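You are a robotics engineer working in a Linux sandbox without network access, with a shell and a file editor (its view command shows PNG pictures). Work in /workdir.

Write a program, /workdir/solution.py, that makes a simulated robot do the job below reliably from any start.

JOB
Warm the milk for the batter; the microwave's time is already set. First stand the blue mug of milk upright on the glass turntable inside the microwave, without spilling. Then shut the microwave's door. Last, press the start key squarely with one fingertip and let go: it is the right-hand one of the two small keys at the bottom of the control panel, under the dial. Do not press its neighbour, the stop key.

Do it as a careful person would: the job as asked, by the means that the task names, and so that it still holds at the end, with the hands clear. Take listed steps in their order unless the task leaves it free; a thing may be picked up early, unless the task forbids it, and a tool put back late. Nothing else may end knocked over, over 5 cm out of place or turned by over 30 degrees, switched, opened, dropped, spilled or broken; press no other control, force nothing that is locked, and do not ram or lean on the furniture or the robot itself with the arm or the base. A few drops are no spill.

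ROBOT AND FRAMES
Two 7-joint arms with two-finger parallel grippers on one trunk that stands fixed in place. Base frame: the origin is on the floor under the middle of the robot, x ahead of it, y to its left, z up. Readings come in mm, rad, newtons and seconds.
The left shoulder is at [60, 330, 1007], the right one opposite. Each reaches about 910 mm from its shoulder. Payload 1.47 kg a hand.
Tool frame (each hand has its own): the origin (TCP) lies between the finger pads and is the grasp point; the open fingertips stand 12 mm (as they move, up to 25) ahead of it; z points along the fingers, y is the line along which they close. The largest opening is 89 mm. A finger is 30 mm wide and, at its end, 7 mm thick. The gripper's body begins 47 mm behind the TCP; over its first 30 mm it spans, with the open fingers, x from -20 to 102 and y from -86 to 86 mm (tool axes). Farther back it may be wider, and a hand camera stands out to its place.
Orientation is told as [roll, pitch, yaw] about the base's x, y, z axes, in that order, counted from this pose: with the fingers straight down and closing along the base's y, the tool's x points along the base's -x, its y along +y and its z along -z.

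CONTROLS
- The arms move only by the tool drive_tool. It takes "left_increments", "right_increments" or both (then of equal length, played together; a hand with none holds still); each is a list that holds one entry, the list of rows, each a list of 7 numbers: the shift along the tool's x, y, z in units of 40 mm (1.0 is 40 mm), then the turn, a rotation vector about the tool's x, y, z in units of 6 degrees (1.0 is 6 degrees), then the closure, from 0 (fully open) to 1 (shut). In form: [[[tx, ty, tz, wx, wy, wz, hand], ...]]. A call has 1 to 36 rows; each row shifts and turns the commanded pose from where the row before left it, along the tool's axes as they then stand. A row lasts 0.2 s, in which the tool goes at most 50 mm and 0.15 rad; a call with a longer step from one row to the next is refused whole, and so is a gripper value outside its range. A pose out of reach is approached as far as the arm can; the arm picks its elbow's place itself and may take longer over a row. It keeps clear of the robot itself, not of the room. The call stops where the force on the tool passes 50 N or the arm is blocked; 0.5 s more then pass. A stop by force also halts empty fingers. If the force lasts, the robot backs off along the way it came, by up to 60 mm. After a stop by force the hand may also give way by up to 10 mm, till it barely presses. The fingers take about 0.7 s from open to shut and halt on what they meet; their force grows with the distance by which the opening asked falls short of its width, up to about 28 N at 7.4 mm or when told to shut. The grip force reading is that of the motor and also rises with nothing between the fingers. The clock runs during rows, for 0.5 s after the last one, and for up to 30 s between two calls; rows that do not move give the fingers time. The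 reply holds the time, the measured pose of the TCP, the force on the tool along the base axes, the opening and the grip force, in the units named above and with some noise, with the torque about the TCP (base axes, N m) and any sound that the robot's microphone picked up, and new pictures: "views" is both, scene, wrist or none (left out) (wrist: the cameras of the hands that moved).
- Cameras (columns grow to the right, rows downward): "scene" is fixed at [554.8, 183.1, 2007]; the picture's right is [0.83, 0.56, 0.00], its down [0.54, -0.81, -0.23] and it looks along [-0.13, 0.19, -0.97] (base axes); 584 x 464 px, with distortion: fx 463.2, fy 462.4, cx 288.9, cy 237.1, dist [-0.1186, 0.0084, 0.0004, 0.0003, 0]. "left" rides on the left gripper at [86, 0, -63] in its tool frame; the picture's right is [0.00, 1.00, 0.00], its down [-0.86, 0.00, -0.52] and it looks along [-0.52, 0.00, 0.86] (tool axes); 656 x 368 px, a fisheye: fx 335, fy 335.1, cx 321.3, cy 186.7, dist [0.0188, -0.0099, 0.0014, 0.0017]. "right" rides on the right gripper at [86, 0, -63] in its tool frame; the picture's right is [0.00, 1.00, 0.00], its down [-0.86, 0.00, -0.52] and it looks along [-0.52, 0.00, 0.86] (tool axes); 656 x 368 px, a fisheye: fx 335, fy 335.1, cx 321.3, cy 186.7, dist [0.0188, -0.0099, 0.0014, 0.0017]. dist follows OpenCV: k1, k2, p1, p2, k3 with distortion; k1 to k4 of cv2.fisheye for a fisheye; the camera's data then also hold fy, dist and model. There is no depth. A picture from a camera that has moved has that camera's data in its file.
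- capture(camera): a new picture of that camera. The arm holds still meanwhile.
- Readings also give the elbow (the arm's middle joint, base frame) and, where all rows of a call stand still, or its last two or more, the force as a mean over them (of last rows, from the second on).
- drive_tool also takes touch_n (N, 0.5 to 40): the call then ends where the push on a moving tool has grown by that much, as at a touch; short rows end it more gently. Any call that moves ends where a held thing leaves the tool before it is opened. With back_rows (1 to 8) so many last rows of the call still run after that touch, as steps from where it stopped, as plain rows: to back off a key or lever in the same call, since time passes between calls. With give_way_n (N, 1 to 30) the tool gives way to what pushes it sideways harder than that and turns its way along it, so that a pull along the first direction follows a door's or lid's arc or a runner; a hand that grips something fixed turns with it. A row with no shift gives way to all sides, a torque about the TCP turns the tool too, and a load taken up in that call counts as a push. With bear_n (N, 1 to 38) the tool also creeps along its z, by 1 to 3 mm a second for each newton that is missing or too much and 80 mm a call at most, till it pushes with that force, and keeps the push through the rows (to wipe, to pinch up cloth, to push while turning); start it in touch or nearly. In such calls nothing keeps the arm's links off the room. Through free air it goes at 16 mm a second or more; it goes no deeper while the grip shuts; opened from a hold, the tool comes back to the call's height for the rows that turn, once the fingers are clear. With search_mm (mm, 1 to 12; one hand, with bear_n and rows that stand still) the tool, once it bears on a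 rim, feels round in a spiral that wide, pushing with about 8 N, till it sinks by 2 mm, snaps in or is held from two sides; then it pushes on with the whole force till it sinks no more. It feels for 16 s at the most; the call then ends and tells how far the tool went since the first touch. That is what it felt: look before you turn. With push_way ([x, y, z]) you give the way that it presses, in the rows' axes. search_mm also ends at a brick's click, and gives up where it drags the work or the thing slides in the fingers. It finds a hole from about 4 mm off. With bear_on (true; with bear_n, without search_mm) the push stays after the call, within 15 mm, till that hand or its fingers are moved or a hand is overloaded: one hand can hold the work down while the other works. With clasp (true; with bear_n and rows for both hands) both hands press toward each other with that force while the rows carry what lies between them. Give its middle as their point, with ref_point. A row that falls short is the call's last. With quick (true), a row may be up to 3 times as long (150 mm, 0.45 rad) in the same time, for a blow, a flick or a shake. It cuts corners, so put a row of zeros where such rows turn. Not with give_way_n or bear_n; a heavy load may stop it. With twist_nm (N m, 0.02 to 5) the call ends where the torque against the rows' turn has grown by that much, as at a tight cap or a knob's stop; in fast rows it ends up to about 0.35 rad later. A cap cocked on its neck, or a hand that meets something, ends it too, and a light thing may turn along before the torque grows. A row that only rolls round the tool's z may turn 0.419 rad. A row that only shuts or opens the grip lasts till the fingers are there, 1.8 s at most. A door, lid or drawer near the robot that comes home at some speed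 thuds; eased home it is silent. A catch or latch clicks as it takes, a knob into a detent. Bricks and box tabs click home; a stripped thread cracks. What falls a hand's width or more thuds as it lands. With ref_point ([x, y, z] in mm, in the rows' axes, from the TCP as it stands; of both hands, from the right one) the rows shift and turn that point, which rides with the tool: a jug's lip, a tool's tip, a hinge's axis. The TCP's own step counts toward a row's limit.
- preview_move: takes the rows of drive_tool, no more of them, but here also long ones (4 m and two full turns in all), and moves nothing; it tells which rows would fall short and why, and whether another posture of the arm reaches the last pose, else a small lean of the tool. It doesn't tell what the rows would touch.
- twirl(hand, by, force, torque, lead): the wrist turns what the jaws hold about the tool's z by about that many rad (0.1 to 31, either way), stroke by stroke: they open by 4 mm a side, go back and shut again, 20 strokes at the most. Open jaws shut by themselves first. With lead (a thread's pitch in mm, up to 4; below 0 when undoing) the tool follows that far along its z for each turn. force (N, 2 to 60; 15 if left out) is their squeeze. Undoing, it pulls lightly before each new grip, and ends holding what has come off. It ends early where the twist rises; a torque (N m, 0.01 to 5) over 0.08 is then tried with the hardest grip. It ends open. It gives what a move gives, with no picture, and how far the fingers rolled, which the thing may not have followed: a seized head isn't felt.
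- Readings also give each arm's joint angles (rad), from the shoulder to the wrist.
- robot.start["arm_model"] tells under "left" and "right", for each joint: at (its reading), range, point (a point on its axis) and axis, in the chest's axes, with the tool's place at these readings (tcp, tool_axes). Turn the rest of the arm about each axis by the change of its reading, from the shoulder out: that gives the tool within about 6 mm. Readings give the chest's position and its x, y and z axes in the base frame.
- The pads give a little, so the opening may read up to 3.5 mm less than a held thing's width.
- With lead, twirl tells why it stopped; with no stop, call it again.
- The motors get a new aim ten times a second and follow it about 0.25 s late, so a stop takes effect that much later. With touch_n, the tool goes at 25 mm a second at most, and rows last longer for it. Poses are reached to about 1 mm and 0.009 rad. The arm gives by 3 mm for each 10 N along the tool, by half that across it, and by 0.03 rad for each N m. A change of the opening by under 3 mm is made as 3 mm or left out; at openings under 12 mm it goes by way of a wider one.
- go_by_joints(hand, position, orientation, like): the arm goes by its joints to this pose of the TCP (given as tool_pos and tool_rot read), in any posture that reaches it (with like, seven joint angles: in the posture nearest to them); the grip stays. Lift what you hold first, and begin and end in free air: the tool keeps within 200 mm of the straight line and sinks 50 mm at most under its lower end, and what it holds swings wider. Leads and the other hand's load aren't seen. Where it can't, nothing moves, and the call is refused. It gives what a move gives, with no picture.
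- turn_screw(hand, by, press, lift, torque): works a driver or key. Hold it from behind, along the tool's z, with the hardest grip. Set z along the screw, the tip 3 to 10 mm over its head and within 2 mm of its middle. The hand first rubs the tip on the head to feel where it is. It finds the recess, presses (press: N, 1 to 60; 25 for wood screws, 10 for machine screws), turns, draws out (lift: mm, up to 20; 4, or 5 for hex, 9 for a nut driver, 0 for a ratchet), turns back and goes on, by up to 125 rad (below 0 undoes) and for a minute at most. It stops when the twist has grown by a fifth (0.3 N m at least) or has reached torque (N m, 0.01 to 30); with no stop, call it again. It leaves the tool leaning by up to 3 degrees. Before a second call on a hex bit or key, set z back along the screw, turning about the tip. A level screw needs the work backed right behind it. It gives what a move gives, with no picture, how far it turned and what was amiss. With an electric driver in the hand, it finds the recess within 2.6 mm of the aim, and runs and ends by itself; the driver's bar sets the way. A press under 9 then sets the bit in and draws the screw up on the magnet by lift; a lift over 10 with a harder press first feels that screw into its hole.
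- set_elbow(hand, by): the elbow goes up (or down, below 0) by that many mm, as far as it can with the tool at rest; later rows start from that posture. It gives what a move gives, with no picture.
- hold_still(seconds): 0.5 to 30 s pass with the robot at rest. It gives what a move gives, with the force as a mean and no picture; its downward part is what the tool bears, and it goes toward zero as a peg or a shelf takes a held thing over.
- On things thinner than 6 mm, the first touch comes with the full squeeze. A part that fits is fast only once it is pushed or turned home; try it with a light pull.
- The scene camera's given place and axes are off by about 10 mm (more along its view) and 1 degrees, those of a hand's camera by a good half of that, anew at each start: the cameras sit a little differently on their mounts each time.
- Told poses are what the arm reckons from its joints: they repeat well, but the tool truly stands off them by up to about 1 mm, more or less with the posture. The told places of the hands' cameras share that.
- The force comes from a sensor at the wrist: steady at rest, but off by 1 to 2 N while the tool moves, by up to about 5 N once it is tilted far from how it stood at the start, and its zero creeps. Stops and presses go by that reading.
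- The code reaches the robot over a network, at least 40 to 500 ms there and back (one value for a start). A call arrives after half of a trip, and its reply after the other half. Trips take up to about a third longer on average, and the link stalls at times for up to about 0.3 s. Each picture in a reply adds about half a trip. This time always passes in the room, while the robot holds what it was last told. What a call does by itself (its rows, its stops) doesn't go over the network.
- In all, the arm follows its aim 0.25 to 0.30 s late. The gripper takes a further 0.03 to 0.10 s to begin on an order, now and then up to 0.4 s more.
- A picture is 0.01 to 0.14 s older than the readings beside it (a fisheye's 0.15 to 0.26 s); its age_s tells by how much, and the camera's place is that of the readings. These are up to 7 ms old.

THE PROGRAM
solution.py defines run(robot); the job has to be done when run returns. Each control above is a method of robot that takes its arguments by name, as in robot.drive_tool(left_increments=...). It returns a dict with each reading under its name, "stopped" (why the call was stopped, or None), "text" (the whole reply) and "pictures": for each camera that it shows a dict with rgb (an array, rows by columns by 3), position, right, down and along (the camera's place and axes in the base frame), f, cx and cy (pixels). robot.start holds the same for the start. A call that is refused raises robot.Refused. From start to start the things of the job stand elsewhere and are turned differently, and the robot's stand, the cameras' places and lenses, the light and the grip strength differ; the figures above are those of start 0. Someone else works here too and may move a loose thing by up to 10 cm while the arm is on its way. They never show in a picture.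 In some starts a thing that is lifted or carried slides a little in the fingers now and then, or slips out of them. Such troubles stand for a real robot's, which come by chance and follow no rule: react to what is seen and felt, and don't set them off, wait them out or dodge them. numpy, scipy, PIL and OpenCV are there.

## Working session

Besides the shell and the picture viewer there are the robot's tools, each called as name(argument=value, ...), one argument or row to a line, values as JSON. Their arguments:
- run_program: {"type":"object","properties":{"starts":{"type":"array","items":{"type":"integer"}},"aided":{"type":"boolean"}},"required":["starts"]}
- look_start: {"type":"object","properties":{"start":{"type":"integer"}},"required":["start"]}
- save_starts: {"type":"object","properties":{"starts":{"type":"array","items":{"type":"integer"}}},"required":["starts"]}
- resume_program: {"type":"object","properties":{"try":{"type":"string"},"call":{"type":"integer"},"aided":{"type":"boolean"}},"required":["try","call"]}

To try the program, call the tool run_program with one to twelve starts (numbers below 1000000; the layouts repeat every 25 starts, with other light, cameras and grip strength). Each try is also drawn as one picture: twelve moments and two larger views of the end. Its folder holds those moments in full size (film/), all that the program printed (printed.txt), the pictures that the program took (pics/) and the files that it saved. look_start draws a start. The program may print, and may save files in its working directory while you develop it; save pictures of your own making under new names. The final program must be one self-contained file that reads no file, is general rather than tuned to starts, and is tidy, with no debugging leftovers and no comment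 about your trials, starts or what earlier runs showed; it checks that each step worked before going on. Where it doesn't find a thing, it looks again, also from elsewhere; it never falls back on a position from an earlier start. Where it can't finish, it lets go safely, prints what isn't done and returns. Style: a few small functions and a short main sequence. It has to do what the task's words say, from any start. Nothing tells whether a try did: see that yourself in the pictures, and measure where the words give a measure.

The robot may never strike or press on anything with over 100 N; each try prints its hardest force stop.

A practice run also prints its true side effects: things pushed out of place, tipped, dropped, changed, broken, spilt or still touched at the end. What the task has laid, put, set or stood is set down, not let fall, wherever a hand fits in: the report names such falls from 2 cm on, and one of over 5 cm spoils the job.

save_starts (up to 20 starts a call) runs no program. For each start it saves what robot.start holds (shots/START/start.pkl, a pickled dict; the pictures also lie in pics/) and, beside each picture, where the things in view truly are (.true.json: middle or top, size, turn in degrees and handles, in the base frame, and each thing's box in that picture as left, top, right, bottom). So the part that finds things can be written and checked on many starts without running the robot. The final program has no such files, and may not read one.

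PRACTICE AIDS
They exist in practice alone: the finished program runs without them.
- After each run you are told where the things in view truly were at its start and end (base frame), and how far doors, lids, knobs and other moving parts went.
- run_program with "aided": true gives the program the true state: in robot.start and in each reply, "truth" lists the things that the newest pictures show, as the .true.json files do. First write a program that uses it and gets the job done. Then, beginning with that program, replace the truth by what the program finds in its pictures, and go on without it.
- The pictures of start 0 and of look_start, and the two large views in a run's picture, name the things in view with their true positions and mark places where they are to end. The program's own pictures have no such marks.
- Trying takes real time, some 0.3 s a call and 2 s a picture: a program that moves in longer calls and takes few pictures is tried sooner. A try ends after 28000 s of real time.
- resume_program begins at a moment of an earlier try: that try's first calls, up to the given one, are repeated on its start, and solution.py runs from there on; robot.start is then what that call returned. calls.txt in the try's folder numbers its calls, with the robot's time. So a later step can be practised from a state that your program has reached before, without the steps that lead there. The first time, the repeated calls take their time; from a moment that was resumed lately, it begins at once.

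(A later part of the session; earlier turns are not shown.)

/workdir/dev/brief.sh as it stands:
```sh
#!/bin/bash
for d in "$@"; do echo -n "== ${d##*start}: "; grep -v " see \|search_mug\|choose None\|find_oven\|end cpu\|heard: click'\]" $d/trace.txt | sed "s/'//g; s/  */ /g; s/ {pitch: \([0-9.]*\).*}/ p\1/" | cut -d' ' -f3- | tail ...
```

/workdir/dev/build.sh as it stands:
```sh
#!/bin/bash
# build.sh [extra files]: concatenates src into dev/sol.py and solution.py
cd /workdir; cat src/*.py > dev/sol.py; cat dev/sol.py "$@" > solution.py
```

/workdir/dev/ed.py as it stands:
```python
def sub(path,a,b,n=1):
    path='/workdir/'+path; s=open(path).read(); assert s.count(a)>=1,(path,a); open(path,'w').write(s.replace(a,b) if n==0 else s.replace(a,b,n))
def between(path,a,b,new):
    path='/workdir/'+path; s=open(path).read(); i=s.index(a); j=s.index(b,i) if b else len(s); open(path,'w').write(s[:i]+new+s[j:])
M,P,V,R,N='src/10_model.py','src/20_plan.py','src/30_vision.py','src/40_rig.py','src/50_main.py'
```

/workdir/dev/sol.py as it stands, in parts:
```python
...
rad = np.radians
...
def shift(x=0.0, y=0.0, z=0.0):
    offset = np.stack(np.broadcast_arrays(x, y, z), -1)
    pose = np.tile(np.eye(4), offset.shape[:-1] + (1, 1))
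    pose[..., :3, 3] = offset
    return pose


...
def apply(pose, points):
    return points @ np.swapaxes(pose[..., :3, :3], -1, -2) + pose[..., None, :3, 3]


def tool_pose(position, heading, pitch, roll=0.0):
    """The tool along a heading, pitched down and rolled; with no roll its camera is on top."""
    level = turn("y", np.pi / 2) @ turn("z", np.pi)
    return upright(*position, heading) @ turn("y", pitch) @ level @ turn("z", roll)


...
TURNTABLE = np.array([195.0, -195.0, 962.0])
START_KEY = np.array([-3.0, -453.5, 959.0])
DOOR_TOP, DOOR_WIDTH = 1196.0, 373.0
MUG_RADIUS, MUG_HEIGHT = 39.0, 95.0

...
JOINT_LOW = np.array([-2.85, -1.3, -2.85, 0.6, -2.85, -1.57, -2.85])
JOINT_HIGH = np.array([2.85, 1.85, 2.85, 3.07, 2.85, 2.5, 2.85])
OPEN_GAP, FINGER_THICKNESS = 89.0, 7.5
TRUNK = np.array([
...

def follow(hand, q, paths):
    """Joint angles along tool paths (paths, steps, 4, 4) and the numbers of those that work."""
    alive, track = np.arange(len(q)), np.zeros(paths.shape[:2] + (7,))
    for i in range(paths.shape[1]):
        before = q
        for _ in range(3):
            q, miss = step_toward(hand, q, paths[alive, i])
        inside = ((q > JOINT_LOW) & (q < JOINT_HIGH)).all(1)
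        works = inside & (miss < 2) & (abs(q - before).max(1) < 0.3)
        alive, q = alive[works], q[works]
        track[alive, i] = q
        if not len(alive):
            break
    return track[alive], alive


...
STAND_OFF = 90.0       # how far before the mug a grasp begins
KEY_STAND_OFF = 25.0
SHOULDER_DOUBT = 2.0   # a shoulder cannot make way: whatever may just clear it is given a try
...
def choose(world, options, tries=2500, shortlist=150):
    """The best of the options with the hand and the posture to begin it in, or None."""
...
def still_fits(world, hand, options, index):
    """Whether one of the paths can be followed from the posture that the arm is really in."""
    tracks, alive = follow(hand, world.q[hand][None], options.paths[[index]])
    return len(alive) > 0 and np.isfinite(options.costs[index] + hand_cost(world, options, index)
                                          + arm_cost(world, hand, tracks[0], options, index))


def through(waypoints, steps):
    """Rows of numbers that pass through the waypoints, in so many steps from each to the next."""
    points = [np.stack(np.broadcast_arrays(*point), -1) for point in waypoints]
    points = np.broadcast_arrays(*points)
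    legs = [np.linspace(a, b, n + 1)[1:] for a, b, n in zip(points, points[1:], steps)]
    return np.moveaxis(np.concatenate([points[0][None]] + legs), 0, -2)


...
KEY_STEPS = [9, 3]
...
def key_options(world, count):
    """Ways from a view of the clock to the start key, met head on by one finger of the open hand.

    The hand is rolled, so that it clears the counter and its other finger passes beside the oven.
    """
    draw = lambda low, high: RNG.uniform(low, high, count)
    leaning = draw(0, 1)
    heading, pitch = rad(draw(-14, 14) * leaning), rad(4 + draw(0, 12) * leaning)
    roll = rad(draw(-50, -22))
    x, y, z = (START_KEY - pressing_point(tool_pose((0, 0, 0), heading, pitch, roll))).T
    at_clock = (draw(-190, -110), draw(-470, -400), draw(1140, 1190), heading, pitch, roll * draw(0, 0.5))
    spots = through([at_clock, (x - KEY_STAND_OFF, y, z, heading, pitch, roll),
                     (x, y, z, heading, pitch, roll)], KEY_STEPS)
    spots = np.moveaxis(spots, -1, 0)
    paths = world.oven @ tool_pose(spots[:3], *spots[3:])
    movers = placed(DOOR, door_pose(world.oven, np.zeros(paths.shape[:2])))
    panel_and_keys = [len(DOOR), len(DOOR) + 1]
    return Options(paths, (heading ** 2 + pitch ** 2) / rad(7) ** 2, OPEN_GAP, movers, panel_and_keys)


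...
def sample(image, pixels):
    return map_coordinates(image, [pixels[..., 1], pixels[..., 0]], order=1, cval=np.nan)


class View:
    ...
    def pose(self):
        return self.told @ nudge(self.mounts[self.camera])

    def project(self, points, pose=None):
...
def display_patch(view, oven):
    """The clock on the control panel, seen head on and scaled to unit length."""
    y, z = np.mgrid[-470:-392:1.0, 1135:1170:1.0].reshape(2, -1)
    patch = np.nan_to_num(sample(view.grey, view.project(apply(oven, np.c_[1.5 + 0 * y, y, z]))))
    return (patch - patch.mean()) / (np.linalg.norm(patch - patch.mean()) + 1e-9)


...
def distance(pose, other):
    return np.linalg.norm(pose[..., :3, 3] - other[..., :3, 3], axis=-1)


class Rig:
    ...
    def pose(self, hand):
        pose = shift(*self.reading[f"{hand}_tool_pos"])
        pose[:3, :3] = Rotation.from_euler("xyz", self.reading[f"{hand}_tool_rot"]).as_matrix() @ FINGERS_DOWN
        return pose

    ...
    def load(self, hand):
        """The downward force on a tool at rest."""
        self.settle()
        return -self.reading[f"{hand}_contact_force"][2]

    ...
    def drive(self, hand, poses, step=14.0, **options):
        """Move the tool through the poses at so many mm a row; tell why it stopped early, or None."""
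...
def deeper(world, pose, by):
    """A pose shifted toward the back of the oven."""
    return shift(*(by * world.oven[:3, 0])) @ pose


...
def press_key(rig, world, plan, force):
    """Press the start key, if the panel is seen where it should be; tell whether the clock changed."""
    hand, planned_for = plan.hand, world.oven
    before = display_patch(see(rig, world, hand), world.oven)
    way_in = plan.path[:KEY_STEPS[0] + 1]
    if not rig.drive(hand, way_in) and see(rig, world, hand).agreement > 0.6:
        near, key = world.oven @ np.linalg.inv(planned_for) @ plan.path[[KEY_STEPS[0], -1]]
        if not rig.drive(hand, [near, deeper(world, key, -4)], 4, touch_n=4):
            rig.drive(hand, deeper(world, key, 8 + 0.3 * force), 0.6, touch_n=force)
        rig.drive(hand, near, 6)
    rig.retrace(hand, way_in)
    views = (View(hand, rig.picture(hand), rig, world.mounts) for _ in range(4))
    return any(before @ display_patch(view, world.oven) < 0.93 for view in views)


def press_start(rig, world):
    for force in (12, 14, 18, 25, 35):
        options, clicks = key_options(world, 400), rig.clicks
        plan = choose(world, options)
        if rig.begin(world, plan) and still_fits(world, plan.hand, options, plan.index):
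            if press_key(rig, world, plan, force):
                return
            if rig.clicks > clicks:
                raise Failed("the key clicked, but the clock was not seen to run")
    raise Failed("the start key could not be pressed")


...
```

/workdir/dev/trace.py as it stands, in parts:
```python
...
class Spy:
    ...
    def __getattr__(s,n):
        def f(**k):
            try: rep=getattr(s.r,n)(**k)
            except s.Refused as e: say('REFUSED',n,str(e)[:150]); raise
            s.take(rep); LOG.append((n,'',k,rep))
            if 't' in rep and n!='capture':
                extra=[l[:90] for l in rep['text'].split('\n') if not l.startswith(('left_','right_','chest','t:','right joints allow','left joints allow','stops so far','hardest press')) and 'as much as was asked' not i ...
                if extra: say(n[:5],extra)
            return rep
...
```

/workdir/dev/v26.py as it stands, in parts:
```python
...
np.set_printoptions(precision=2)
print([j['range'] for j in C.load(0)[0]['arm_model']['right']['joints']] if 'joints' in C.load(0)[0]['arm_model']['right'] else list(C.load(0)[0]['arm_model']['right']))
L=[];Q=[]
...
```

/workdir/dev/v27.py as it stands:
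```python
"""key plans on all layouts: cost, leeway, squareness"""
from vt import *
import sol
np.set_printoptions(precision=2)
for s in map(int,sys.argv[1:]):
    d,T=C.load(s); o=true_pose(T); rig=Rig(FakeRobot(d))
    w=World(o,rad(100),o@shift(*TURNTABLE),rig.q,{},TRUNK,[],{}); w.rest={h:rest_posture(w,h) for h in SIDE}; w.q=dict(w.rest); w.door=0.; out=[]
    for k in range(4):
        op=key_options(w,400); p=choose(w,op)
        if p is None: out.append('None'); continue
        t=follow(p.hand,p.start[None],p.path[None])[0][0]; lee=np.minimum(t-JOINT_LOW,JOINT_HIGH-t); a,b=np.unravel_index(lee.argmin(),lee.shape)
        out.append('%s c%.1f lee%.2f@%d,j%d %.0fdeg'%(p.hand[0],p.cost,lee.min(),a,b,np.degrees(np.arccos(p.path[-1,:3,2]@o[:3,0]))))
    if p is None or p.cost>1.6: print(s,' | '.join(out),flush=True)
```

```bash
cd /workdir && python3 - <<'EOF'
import sys,pickle; sys.path.insert(0,'dev')
print(pickle.load(open('shots/0/start.pkl','rb'))['arm_model']['right']['range'])
from ed import *
sub(M,'START_KEY = np.array([-3.0, -453.5, 959.0])\n','START_KEY = np.array([-3.0, -453.5, 959.0])\nCLOCK = np.array([1.5, -431.0, 1152.0])\n')
between(P,'    at_clock = (draw(-190, -110)','    spots = np.moveaxis(spots, -1, 0)\n    paths = world.oven @ tool_pose(spots[:3]','''    gaze = (rad(draw(-40, 40)), rad(draw(-20, 25)), roll * draw(0, 1))
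    at_clock = tool_pose(CLOCK, *gaze) @ shift(draw(-25, 25), draw(-50, 50), draw(-190, -100))
    spots = through([(*at_clock[:, :3, 3].T, *gaze), (x - KEY_STAND_OFF, y, z, heading, pitch, roll),
                     (x, y, z, heading, pitch, roll)], KEY_STEPS)
''')
between(V,'    y, z = np.mgrid[-470:-392:1.0','    return (patch - patch.mean())','''    points = CLOCK + np.mgrid[0:1, -39:39, -17:18].reshape(3, -1).T
    patch = np.nan_to_num(sample(view.grey, view.project(apply(oven, points))))
''')
EOF
cat src/*.py > dev/sol.py; cd dev; export OMP_NUM_THREADS=1; python3 v27.py $(seq 0 12) > a.txt & python3 v27.py $(seq 13 24) > b.txt; wait; cat a.txt b.txt
```

```text
[[-3.05433, 3.05433], [-2.02458, 2.05949], [-3.05433, 3.05433], [-0.05236, 3.15905], [-3.05433, 3.05433], [-1.65806, 3.10669], [-3.05433, 3.05433]]
1 r c2.9 lee0.05@8,j3 8deg | r c3.0 lee0.05@12,j4 7deg | r c3.1 lee0.03@9,j3 8deg | r c3.2 lee0.04@12,j4 8deg
6 r c1.6 lee0.13@7,j3 5deg | r c1.7 lee0.09@5,j3 4deg | r c1.5 lee0.15@6,j3 5deg | r c1.7 lee0.15@7,j3 6deg
14 r c3.0 lee0.03@8,j3 7deg | r c3.0 lee0.02@8,j3 7deg | r c3.5 lee0.08@12,j4 10deg | r c2.6 lee0.02@7,j3 4deg
15 r c2.1 lee0.06@9,j3 5deg | r c2.1 lee0.05@9,j3 4deg | r c2.2 lee0.05@9,j3 5deg | r c2.0 lee0.07@12,j4 5deg
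16 r c1.7 lee0.11@9,j5 4deg | r c1.5 lee0.12@9,j5 4deg | r c1.6 lee0.13@9,j5 5deg | r c1.9 lee0.12@9,j5 6deg
```

```bash
cd /workdir && python3 - <<'EOF'
import sys; sys.path.insert(0,'dev')
from ed import *
sub(M,'def follow(hand, q, paths):','def follow(hand, q, paths, slack=0.0):')
sub(M,'inside = ((q > JOINT_LOW) & (q < JOINT_HIGH)).all(1)','inside = ((q > JOINT_LOW - slack) & (q < JOINT_HIGH + slack)).all(1)')
sub(M,'OPEN_GAP, FINGER_THICKNESS','JOINT_RESERVE = 0.07                                          # the joints go this much past those limits\nOPEN_GAP, FINGER_THICKNESS')
sub(P,'follow(hand, world.q[hand][None], options.paths[[index]])','follow(hand, world.q[hand][None], options.paths[[index]], JOINT_RESERVE)')
sub(P,'KEY_STAND_OFF = 25.0','KEY_STAND_OFF = 18.0')
sub(N,'''        if not rig.drive(hand, [near, deeper(world, key, -4)], 4, touch_n=4):
''','''        poised = deeper(world, key, -4)
        if not rig.drive(hand, [near, poised], 4, touch_n=4) and distance(rig.pose(hand), poised) < 3:
''')
sub(N,'''    for force in (12, 14, 18, 25, 35):
        options, clicks = key_options(world, 400), rig.clicks
        plan = choose(world, options)
''','''    for force in (12, 12, 14, 14, 18, 18, 25, 35):
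        options, clicks = key_options(world, 1000), rig.clicks
        plan = choose(world, options, 5000)
''')
sub('dev/v27.py','op=key_options(w,400); p=choose(w,op)','op=key_options(w,1000); p=choose(w,op,5000)')
sub('dev/trace.py',"'chest','t:',","'chest','head pan','t:',")
EOF
dev/build.sh; cd dev; export OMP_NUM_THREADS=1; time python3 v27.py 1 6 8 > a.txt & python3 v27.py 14 15 16 > b.txt; wait; cat a.txt b.txt
```

```text
1 r c3.2 lee0.10@9,j3 10deg | r c2.9 lee0.03@8,j3 6deg | r c2.9 lee0.01@6,j3 6deg | r c3.1 lee0.07@9,j3 9deg
14 r c2.7 lee0.02@6,j3 6deg | r c2.6 lee0.05@0,j5 6deg | r c2.4 lee0.06@7,j3 6deg | r c2.6 lee0.04@6,j3 6deg
15 r c2.0 lee0.07@12,j4 5deg | r c2.0 lee0.06@12,j4 4deg | r c1.8 lee0.09@9,j3 4deg | r c2.1 lee0.05@6,j3 4deg
16 r c1.5 lee0.14@6,j3 4deg | r c1.6 lee0.12@2,j5 4deg | r c1.5 lee0.14@9,j5 5deg | r c1.7 lee0.12@7,j3 5deg
real	0m11.824s
user	0m11.682s
sys	0m0.103s
```

```bash
cd /workdir && dev/build.sh dev/trace.py && echo built
```

```text
built
```

run_program(
  starts=[3014,4001,4014,4015,4016,4026,4039,4008],
  aided=true,
)

```text
start 3014: the program ran to its end; ended at 387 s after 171 calls; force stops 0; side effects: none; picture: runs/032_start3014/film.png
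truly, at the start (base frame, mm): mug middle [408.0, -545.0, 957.0], turned 116.0 degrees; microwave plate top [714.0, -636.0, 962.0], turned -141.0 degrees; microwave door middle [637.0, -206.0, 1061.0], turned to 100.0 degrees (shut 0.0, open 100.0); microwave start button middle [389.0, -648.0, 959.0], slid to -0.0 (shut 0.0, open 2.0); microwave stop button middle [423.0, -620.0, 959.0], slid to -0.0 (shut 0.0, open 2.0); microwave time dial middle [401.0, -627.0, 1067.0], turned to 30.0 degrees (shut 0.0, open 330.0)
truly, at the end (base frame, mm): mug middle [723.0, -636.0, 1009.0], turned 49.0 degrees; microwave plate top [714.0, -636.0, 962.0], turned -86.0 degrees; microwave door middle [606.0, -491.0, 1061.0], turned to -0.0 degrees (shut 0.0, open 100.0); microwave start button middle [389.0, -648.0, 959.0], slid to -0.0 (shut 0.0, open 2.0); microwave stop button middle [423.0, -620.0, 959.0], slid to -0.0 (shut 0.0, open 2.0); microwave time dial middle [401.0, -627.0, 1067.0], turned to 30.0 degrees (shut 0.0, open 330.0); stand mixer beater middle [256.0, -911.0, 1036.0], turned to -0.0 degrees (shut 0.0, open 180.0); mixer bowl middle [242.0, -922.0, 1026.0], turned -141.0 degrees; stand mixer head middle [308.0, -973.0, 1196.0], turned to -0.0 degrees (shut 0.0, open 50.0); stand mixer middle [301.0, -965.0, 1022.0], turned -141.0 degrees
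truly, parts that move: microwave door turns from 0 (shut) to 100 (open) degrees: 100 at the start, -0 to 100 on the way, -0 at the end; microwave start button slides from 0 (shut) to 2 (open) mm: -0 at the start, -0 to 1.9 on the way, -0 at the end; microwave stop button slides from 0 (shut) to 2 (open) mm: -0 at the start, -0 to -0 on the way, -0 at the end; microwave time dial turns from 0 (shut) to 330 (open) degrees: 30 at the start, 30 to 30 on the way, 30 at the end; microwave turntable turns from 0 (shut) to 90 (open) degrees: 0 at the start, 0 to 211.2 on the way, 211.2 at the end; stand mixer beater turns from 0 (shut) to 180 (open) degrees: -0 at the start, -0 to -0 on the way, -0 at the end; stand mixer head turns from 0 (shut) to 50 (open) degrees: -0 at the start, -0 to -0 on the way, -0 at the end; top kitchen unit drawer slides from 0 (shut) to 475 (open) mm: 0 at the start, 0 to 0 on the way, 0 at the end

start 4001: the program ran to its end; ended at 393 s after 160 calls; force stops 0; side effects: none; picture: runs/032_start4001/film.png
truly, at the start (base frame, mm): mug middle [223.0, -683.0, 957.0], turned 20.0 degrees; microwave plate top [708.0, -636.0, 962.0], turned -142.0 degrees; microwave door middle [639.0, -204.0, 1061.0], turned to 100.0 degrees (shut 0.0, open 100.0); microwave start button middle [383.0, -641.0, 959.0], slid to -0.0 (shut 0.0, open 2.0); microwave stop button middle [418.0, -614.0, 959.0], slid to -0.0 (shut 0.0, open 2.0); microwave time dial middle [395.0, -621.0, 1067.0], turned to 30.0 degrees (shut 0.0, open 330.0)
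truly, at the end (base frame, mm): mug middle [713.0, -631.0, 1009.0], turned 29.0 degrees; microwave plate top [708.0, -636.0, 962.0], turned -87.0 degrees; microwave door middle [603.0, -489.0, 1061.0], turned to -0.0 degrees (shut 0.0, open 100.0); microwave start button middle [383.0, -641.0, 959.0], slid to -0.0 (shut 0.0, open 2.0); microwave stop button middle [418.0, -614.0, 959.0], slid to -0.0 (shut 0.0, open 2.0); microwave time dial middle [395.0, -621.0, 1067.0], turned to 30.0 degrees (shut 0.0, open 330.0); stand mixer beater middle [245.0, -901.0, 1036.0], turned to -0.0 degrees (shut 0.0, open 180.0); mixer bowl middle [231.0, -913.0, 1026.0], turned -142.0 degrees; stand mixer head middle [295.0, -965.0, 1196.0], turned to -0.0 degrees (shut 0.0, open 50.0); microwave turntable middle [708.0, -636.0, 958.0], turned to 414.5 degrees (shut 0.0, open 90.0)
truly, parts that move: microwave door turns from 0 (shut) to 100 (open) degrees: 100 at the start, -0 to 100 on the way, -0 at the end; microwave start button slides from 0 (shut) to 2 (open) mm: -0 at the start, -0 to 1.6 on the way, -0 at the end; microwave stop button slides from 0 (shut) to 2 (open) mm: -0 at the start, -0 to -0 on the way, -0 at the end; microwave time dial turns from 0 (shut) to 330 (open) degrees: 30 at the start, 30 to 30 on the way, 30 at the end; stand mixer beater turns from 0 (shut) to 180 (open) degrees: -0 at the start, -0 to -0 on the way, -0 at the end; stand mixer head turns from 0 (shut) to 50 (open) degrees: -0 at the start, -0 to -0 on the way, -0 at the end; top kitchen unit drawer slides from 0 (shut) to 475 (open) mm: 0 at the start, 0 to 0 on the way, 0 at the end; second kitchen unit drawer slides from 0 (shut) to 475 (open) mm: 0 at the start, 0 to 0 on the way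, 0 at the end

start 4014: the program ran to its end; ended at 387 s after 155 calls; force stops 0; side effects: none; picture: runs/032_start4014/film.png
truly, at the start (base frame, mm): mug middle [408.0, -545.0, 957.0], turned 116.0 degrees; microwave plate top [714.0, -636.0, 962.0], turned -141.0 degrees; microwave door middle [637.0, -206.0, 1061.0], turned to 100.0 degrees (shut 0.0, open 100.0); microwave start button middle [389.0, -648.0, 959.0], slid to -0.0 (shut 0.0, open 2.0); microwave stop button middle [423.0, -620.0, 959.0], slid to -0.0 (shut 0.0, open 2.0); microwave time dial middle [401.0, -627.0, 1067.0], turned to 30.0 degrees (shut 0.0, open 330.0)
truly, at the end (base frame, mm): mug middle [700.0, -623.0, 1009.0], turned 77.0 degrees; microwave plate top [714.0, -636.0, 962.0], turned -50.0 degrees; microwave door middle [606.0, -491.0, 1061.0], turned to -0.0 degrees (shut 0.0, open 100.0); microwave start button middle [389.0, -648.0, 959.0], slid to -0.0 (shut 0.0, open 2.0); microwave stop button middle [423.0, -620.0, 959.0], slid to -0.0 (shut 0.0, open 2.0); microwave time dial middle [401.0, -627.0, 1067.0], turned to 30.0 degrees (shut 0.0, open 330.0); stand mixer beater middle [256.0, -911.0, 1036.0], turned to -0.0 degrees (shut 0.0, open 180.0); mixer bowl middle [242.0, -922.0, 1026.0], turned -141.0 degrees; stand mixer head middle [308.0, -973.0, 1196.0], turned to -0.0 degrees (shut 0.0, open 50.0)
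truly, parts that move: microwave door turns from 0 (shut) to 100 (open) degrees: 100 at the start, -0 to 100 on the way, -0 at the end; microwave start button slides from 0 (shut) to 2 (open) mm: -0 at the start, -0 to 1.5 on the way, -0 at the end; microwave stop button slides from 0 (shut) to 2 (open) mm: -0 at the start, -0 to -0 on the way, -0 at the end; microwave time dial turns from 0 (shut) to 330 (open) degrees: 30 at the start, 30 to 30 on the way, 30 at the end; microwave turntable turns from 0 (shut) to 90 (open) degrees: 0 at the start, 0 to 205.9 on the way, 205.9 at the end; stand mixer beater turns from 0 (shut) to 180 (open) degrees: -0 at the start, -0 to -0 on the way, -0 at the end; stand mixer head turns from 0 (shut) to 50 (open) degrees: -0 at the start, -0 to -0 on the way, -0 at the end; top kitchen unit drawer slides from 0 (shut) to 475 (open) mm: 0 at the start, 0 to 0 on the way, 0 at the end

start 4015: the program ran to its end; ended at 416 s after 162 calls; force stops 0; side effects: none; picture: runs/032_start4015/film.png
truly, at the start (base frame, mm): mug middle [372.0, -508.0, 957.0], turned 17.0 degrees; microwave plate top [761.0, -523.0, 962.0], turned -135.0 degrees; microwave door middle [640.0, -103.0, 1061.0], turned to 100.0 degrees (shut 0.0, open 100.0); microwave start button middle [439.0, -568.0, 959.0], slid to -0.0 (shut 0.0, open 2.0); microwave stop button middle [470.0, -537.0, 959.0], slid to -0.0 (shut 0.0, open 2.0); microwave time dial middle [448.0, -546.0, 1067.0], turned to 30.0 degrees (shut 0.0, open 330.0); stand mixer beater middle [334.0, -843.0, 1036.0], turned to -0.0 degrees (shut 0.0, open 180.0); mixer bowl middle [321.0, -856.0, 1026.0], turned -135.0 degrees
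truly, at the end (base frame, mm): mug middle [757.0, -504.0, 1009.0], turned 70.0 degrees; microwave plate top [761.0, -523.0, 962.0], turned -11.0 degrees; microwave door middle [638.0, -390.0, 1061.0], turned to -0.0 degrees (shut 0.0, open 100.0); microwave start button middle [439.0, -568.0, 959.0], slid to -0.0 (shut 0.0, open 2.0); microwave stop button middle [470.0, -537.0, 959.0], slid to -0.0 (shut 0.0, open 2.0); microwave time dial middle [448.0, -546.0, 1067.0], turned to 30.0 degrees (shut 0.0, open 330.0); stand mixer beater middle [334.0, -843.0, 1036.0], turned to -0.0 degrees (shut 0.0, open 180.0); mixer bowl middle [321.0, -856.0, 1026.0], turned -135.0 degrees
truly, parts that move: microwave door turns from 0 (shut) to 100 (open) degrees: 100 at the start, -0 to 100 on the way, -0 at the end; microwave start button slides from 0 (shut) to 2 (open) mm: -0 at the start, -0 to 0.9 on the way, -0 at the end; microwave stop button slides from 0 (shut) to 2 (open) mm: -0 at the start, -0 to -0 on the way, -0 at the end; microwave time dial turns from 0 (shut) to 330 (open) degrees: 30 at the start, 30 to 30 on the way, 30 at the end; stand mixer beater turns from 0 (shut) to 180 (open) degrees: -0 at the start, -0 to -0 on the way, -0 at the end; stand mixer head turns from 0 (shut) to 50 (open) degrees: -0 at the start, -0 to -0 on the way, -0 at the end; top kitchen unit drawer slides from 0 (shut) to 475 (open) mm: 0 at the start, 0 to 0 on the way, 0 at the end; microwave turntable turns from 0 (shut) to 90 (open) degrees: 0 at the start, 0 to 241.2 on the way, 241.2 at the end

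start 4016: the program ran to its end; ended at 304 s after 130 calls; force stops 0; side effects: none; picture: runs/032_start4016/film.png
truly, at the start (base frame, mm): mug middle [200.0, -753.0, 957.0], turned 48.0 degrees; microwave plate top [687.0, -701.0, 962.0], turned -141.0 degrees; microwave door middle [615.0, -270.0, 1061.0], turned to 100.0 degrees (shut 0.0, open 100.0); microwave start button middle [362.0, -709.0, 959.0], slid to -0.0 (shut 0.0, open 2.0); microwave stop button middle [397.0, -682.0, 959.0], slid to -0.0 (shut 0.0, open 2.0)
truly, at the end (base frame, mm): mug middle [693.0, -686.0, 1009.0], turned 42.0 degrees; microwave plate top [687.0, -701.0, 962.0], turned -111.0 degrees; microwave door middle [581.0, -555.0, 1061.0], turned to -0.0 degrees (shut 0.0, open 100.0); microwave start button middle [362.0, -709.0, 959.0], slid to -0.0 (shut 0.0, open 2.0); microwave stop button middle [397.0, -682.0, 959.0], slid to -0.0 (shut 0.0, open 2.0); microwave time dial middle [374.0, -688.0, 1067.0], turned to 30.0 degrees (shut 0.0, open 330.0); stand mixer beater middle [227.0, -970.0, 1036.0], turned to -0.0 degrees (shut 0.0, open 180.0); mixer bowl middle [212.0, -982.0, 1026.0], turned -141.0 degrees; stand mixer head middle [277.0, -1033.0, 1196.0], turned to -0.0 degrees (shut 0.0, open 50.0); stand mixer middle [270.0, -1025.0, 1022.0], turned -141.0 degrees; microwave turntable middle [687.0, -701.0, 958.0], turned to 390.7 degrees (shut 0.0, open 90.0)
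truly, parts that move: microwave door turns from 0 (shut) to 100 (open) degrees: 100 at the start, -0 to 100 on the way, -0 at the end; microwave start button slides from 0 (shut) to 2 (open) mm: -0 at the start, -0 to 1.9 on the way, -0 at the end; microwave stop button slides from 0 (shut) to 2 (open) mm: -0 at the start, -0 to -0 on the way, -0 at the end; microwave time dial turns from 0 (shut) to 330 (open) degrees: 30 at the start, 30 to 30 on the way, 30 at the end; stand mixer head turns from 0 (shut) to 50 (open) degrees: -0 at the start, -0 to -0 on the way, -0 at the end; stand mixer beater turns from 0 (shut) to 180 (open) degrees: -0 at the start, -0 to -0 on the way, -0 at the end; top kitchen unit drawer slides from 0 (shut) to 475 (open) mm: 0 at the start, 0 to 0 on the way, 0 at the end; second kitchen unit drawer slides from 0 (shut) to 475 (open) mm: 0 at the start, 0 to 0 on the way, 0 at the end

start 4026: the program ran to its end; ended at 354 s after 159 calls; force stops 0; side effects: none; picture: runs/032_start4026/film.png
truly, at the start (base frame, mm): mug middle [223.0, -683.0, 957.0], turned 20.0 degrees; microwave plate top [708.0, -636.0, 962.0], turned -142.0 degrees; microwave door middle [639.0, -204.0, 1061.0], turned to 100.0 degrees (shut 0.0, open 100.0); microwave start button middle [383.0, -641.0, 959.0], slid to -0.0 (shut 0.0, open 2.0); microwave stop button middle [418.0, -614.0, 959.0], slid to -0.0 (shut 0.0, open 2.0); microwave time dial middle [395.0, -621.0, 1067.0], turned to 30.0 degrees (shut 0.0, open 330.0)
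truly, at the end (base frame, mm): mug middle [711.0, -626.0, 1009.0], turned 21.0 degrees; microwave plate top [708.0, -636.0, 962.0], turned -100.0 degrees; microwave door middle [603.0, -489.0, 1061.0], turned to -0.0 degrees (shut 0.0, open 100.0); microwave start button middle [383.0, -641.0, 959.0], slid to -0.0 (shut 0.0, open 2.0); microwave stop button middle [418.0, -614.0, 959.0], slid to -0.0 (shut 0.0, open 2.0); microwave time dial middle [395.0, -621.0, 1067.0], turned to 30.0 degrees (shut 0.0, open 330.0); stand mixer beater middle [245.0, -901.0, 1036.0], turned to -0.0 degrees (shut 0.0, open 180.0); mixer bowl middle [231.0, -913.0, 1026.0], turned -142.0 degrees; stand mixer head middle [295.0, -965.0, 1196.0], turned to -0.0 degrees (shut 0.0, open 50.0); microwave turntable middle [708.0, -636.0, 958.0], turned to 401.8 degrees (shut 0.0, open 90.0)
truly, parts that move: microwave door turns from 0 (shut) to 100 (open) degrees: 100 at the start, -0 to 100 on the way, -0 at the end; microwave start button slides from 0 (shut) to 2 (open) mm: -0 at the start, -0 to 1.9 on the way, -0 at the end; microwave stop button slides from 0 (shut) to 2 (open) mm: -0 at the start, -0 to -0 on the way, -0 at the end; microwave time dial turns from 0 (shut) to 330 (open) degrees: 30 at the start, 30 to 30 on the way, 30 at the end; stand mixer beater turns from 0 (shut) to 180 (open) degrees: -0 at the start, -0 to -0 on the way, -0 at the end; stand mixer head turns from 0 (shut) to 50 (open) degrees: -0 at the start, -0 to -0 on the way, -0 at the end; top kitchen unit drawer slides from 0 (shut) to 475 (open) mm: 0 at the start, 0 to 0 on the way, 0 at the end; second kitchen unit drawer slides from 0 (shut) to 475 (open) mm: 0 at the start, 0 to 0 on the way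, 0 at the end

start 4039: the program ran to its end; ended at 367 s after 144 calls; force stops 0; side effects: none; picture: runs/032_start4039/film.png
truly, at the start (base frame, mm): mug middle [408.0, -545.0, 957.0], turned 116.0 degrees; microwave plate top [714.0, -636.0, 962.0], turned -141.0 degrees; microwave door middle [637.0, -206.0, 1061.0], turned to 100.0 degrees (shut 0.0, open 100.0); microwave start button middle [389.0, -648.0, 959.0], slid to -0.0 (shut 0.0, open 2.0); microwave stop button middle [423.0, -620.0, 959.0], slid to -0.0 (shut 0.0, open 2.0); microwave time dial middle [401.0, -627.0, 1067.0], turned to 30.0 degrees (shut 0.0, open 330.0)
truly, at the end (base frame, mm): mug middle [716.0, -630.0, 1009.0], turned 71.0 degrees; microwave plate top [714.0, -636.0, 962.0], turned -71.0 degrees; microwave door middle [606.0, -491.0, 1061.0], turned to -0.0 degrees (shut 0.0, open 100.0); microwave start button middle [389.0, -648.0, 959.0], slid to -0.0 (shut 0.0, open 2.0); microwave stop button middle [423.0, -620.0, 959.0], slid to -0.0 (shut 0.0, open 2.0); microwave time dial middle [401.0, -627.0, 1067.0], turned to 30.0 degrees (shut 0.0, open 330.0); stand mixer beater middle [256.0, -911.0, 1036.0], turned to -0.0 degrees (shut 0.0, open 180.0); mixer bowl middle [242.0, -922.0, 1026.0], turned -141.0 degrees; stand mixer head middle [308.0, -973.0, 1196.0], turned to -0.0 degrees (shut 0.0, open 50.0)
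truly, parts that move: microwave door turns from 0 (shut) to 100 (open) degrees: 100 at the start, -0 to 100 on the way, -0 at the end; microwave start button slides from 0 (shut) to 2 (open) mm: -0 at the start, -0 to 1.2 on the way, -0 at the end; microwave stop button slides from 0 (shut) to 2 (open) mm: -0 at the start, -0 to -0 on the way, -0 at the end; microwave time dial turns from 0 (shut) to 330 (open) degrees: 30 at the start, 30 to 30 on the way, 30 at the end; microwave turntable turns from 0 (shut) to 90 (open) degrees: 0 at the start, 0 to 191.4 on the way, 191.4 at the end; stand mixer beater turns from 0 (shut) to 180 (open) degrees: -0 at the start, -0 to -0 on the way, -0 at the end; stand mixer head turns from 0 (shut) to 50 (open) degrees: -0 at the start, -0 to -0 on the way, -0 at the end; top kitchen unit drawer slides from 0 (shut) to 475 (open) mm: 0 at the start, 0 to 0 on the way, 0 at the end

start 4008: the program ran to its end; ended at 326 s after 118 calls; force stops 0; side effects: none; picture: runs/032_start4008/film.png
truly, at the start (base frame, mm): mug middle [428.0, -541.0, 957.0], turned 48.0 degrees; microwave plate top [769.0, -631.0, 962.0], turned -138.0 degrees; microwave door middle [672.0, -205.0, 1061.0], turned to 100.0 degrees (shut 0.0, open 100.0); microwave start button middle [445.0, -658.0, 959.0], slid to -0.0 (shut 0.0, open 2.0); microwave stop button middle [478.0, -629.0, 959.0], slid to -0.0 (shut 0.0, open 2.0); microwave time dial middle [455.0, -637.0, 1067.0], turned to 30.0 degrees (shut 0.0, open 330.0)
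truly, at the end (base frame, mm): mug middle [763.0, -632.0, 1009.0], turned 89.0 degrees; microwave plate top [769.0, -631.0, 962.0], turned -42.0 degrees; microwave door middle [654.0, -492.0, 1061.0], turned to -0.0 degrees (shut 0.0, open 100.0); microwave start button middle [445.0, -658.0, 959.0], slid to -0.0 (shut 0.0, open 2.0); microwave stop button middle [478.0, -629.0, 959.0], slid to -0.0 (shut 0.0, open 2.0); microwave time dial middle [455.0, -637.0, 1067.0], turned to 30.0 degrees (shut 0.0, open 330.0); stand mixer beater middle [325.0, -927.0, 1036.0], turned to -0.0 degrees (shut 0.0, open 180.0); mixer bowl middle [311.0, -939.0, 1026.0], turned -138.0 degrees; stand mixer head middle [379.0, -987.0, 1196.0], turned to -0.0 degrees (shut 0.0, open 50.0)
truly, parts that move: microwave door turns from 0 (shut) to 100 (open) degrees: 100 at the start, -0 to 100 on the way, -0 at the end; microwave start button slides from 0 (shut) to 2 (open) mm: -0 at the start, -0 to 1 on the way, -0 at the end; microwave stop button slides from 0 (shut) to 2 (open) mm: -0 at the start, -0 to -0 on the way, -0 at the end; microwave time dial turns from 0 (shut) to 330 (open) degrees: 30 at the start, 30 to 30 on the way, 30 at the end; stand mixer beater turns from 0 (shut) to 180 (open) degrees: -0 at the start, -0 to -0 on the way, -0 at the end; stand mixer head turns from 0 (shut) to 50 (open) degrees: -0 at the start, -0 to -0 on the way, -0 at the end; top kitchen unit drawer slides from 0 (shut) to 475 (open) mm: 0 at the start, 0 to 0 on the way, 0 at the end; microwave turntable turns from 0 (shut) to 90 (open) degrees: 0 at the start, 0 to 193.4 on the way, 193.4 at the end
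```

```bash
cd /workdir && dev/build.sh && dev/brief.sh $(ls -d runs/* | tail -8) | cut -c1-520; cat dev/v14.py
```

```text
== 3014: plan_carry right 2.58 p1.3;carry True gap 77.5 load 4.6;set_down z 909.6;plan_carry right 1.34 p0.16;carry False gap 77.5 load -3.0;set_down z 923.9;plan_carry right 1.53 p0.12;slide_of 0.5 2.0 0.55;slide_of 0.2 1.7 0.48;carry True gap 77.5 load 4.1;set_down z 961.8;push_door False 45 -> 45.0;push_home True 3.9;push_door True 0 -> 0.0;display_patch 0.846;

== 4001: plan_carry right 1.31 p0.99;carry True gap 77.7 load 4.0;set_down z 909.9;plan_carry right 1.32 p0.14;slide_of 0.1 0.6 0.64;slide_of 0.7 0.6 0.55;carry True gap 78.3 load 4.2;set_down z 961.5;push_door False 45 -> 45.0;push_home True 4.0;push_door True 0 -> 0.0;display_patch 0.837;

== 4008: plan_carry right 2.92 p0.32;slide_of -0.5 2.9 0.77;slide_of -1.2 0.9 0.57;carry True gap 77.6 load 4.1;set_down z 961.6;push_door False 45 -> 45.0;still_fits NO;push_door False 0 -> 45.0;push_home True 4.6;push_door True 0 -> 0.0;display_patch 0.717;

== 4014: plan_carry right 2.43 p1.34;carry True gap 79.2 load 4.1;set_down z 910.4;plan_carry right 1.42 p0.24;slide_of -0.2 1.0 0.62;slide_of -0.6 0.9 0.57;carry True gap 77.5 load 3.7;set_down z 961.9;push_door False 45 -> 45.5;push_home True 3.6;push_door True 0 -> 0.0;display_patch 0.684;

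== 4015: plan_carry right 1.63 p1.08;carry True gap 79.4 load 4.3;set_down z 911.3;plan_carry right 1.29 p0.15;slide_of -0.7 0.3 0.73;slide_of -0.9 0.3 0.64;carry True gap 78.4 load 4.3;set_down z 961.6;push_door False 45 -> 45.5;push_home True 4.7;push_door True 0 -> 0.0;display_patch 0.872;

== 4016: plan_carry right 3.15 p0.27;slide_of -0.3 0.6 0.64;slide_of 0.6 2.7 0.62;carry True gap 77.6 load 4.1;set_down z 961.2;push_door False 45 -> 45.0;push_home True 3.9;push_door True 0 -> 0.0;display_patch 0.854;

== 4026: plan_carry right 1.46 p1.11;carry True gap 78.3 load 4.5;set_down z 910.9;plan_carry right 1.26 p0.19;slide_of 0.9 1.8 0.80;slide_of 1.3 1.5 0.73;carry True gap 78.3 load 4.2;set_down z 962.7;push_door False 45 -> 45.0;push_home True 4.6;push_door True 0 -> 0.0;display_patch 0.841;

== 4039: plan_carry right 2.35 p1.23;carry True gap 77.1 load 3.6;set_down z 919.5;plan_carry right 1.41 p0.14;slide_of 0.7 1.3 0.70;slide_of 0.5 0.8 0.68;carry True gap 77.6 load 4.1;set_down z 962.3;push_door False 45 -> 48.5;push_home True 4.7;push_door True 0 -> 0.0;display_patch 0.852;

from vt import *
# how square and how central the key presses were
for run in sys.argv[1:]:
    L=logs.log(run); rig=Rig(FakeRobot(L[0][3])); T={}
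    for i,(m,tag,k,rep) in enumerate(L):
        if 't' in rep: rig.note(rep)
        for t in rep.get('truth',[]): T[t['name']]=t
        if m=='drive_tool' and 'click' in rep['text']:
            h='left' if 'left_increments' in k else 'right'; p=np.linalg.inv(true_pose(T))@rig.pose(h)
            if p[2,3]<1050: print(run,h,'lean %.1f'%np.degrees(np.arccos(p[0,2])),'tip',apply(p,np.array([[0,-48.2,12.]]))[0]-START_KEY,'F %.1f'%np.linalg.norm(rep[h+'_contact_force']))
```

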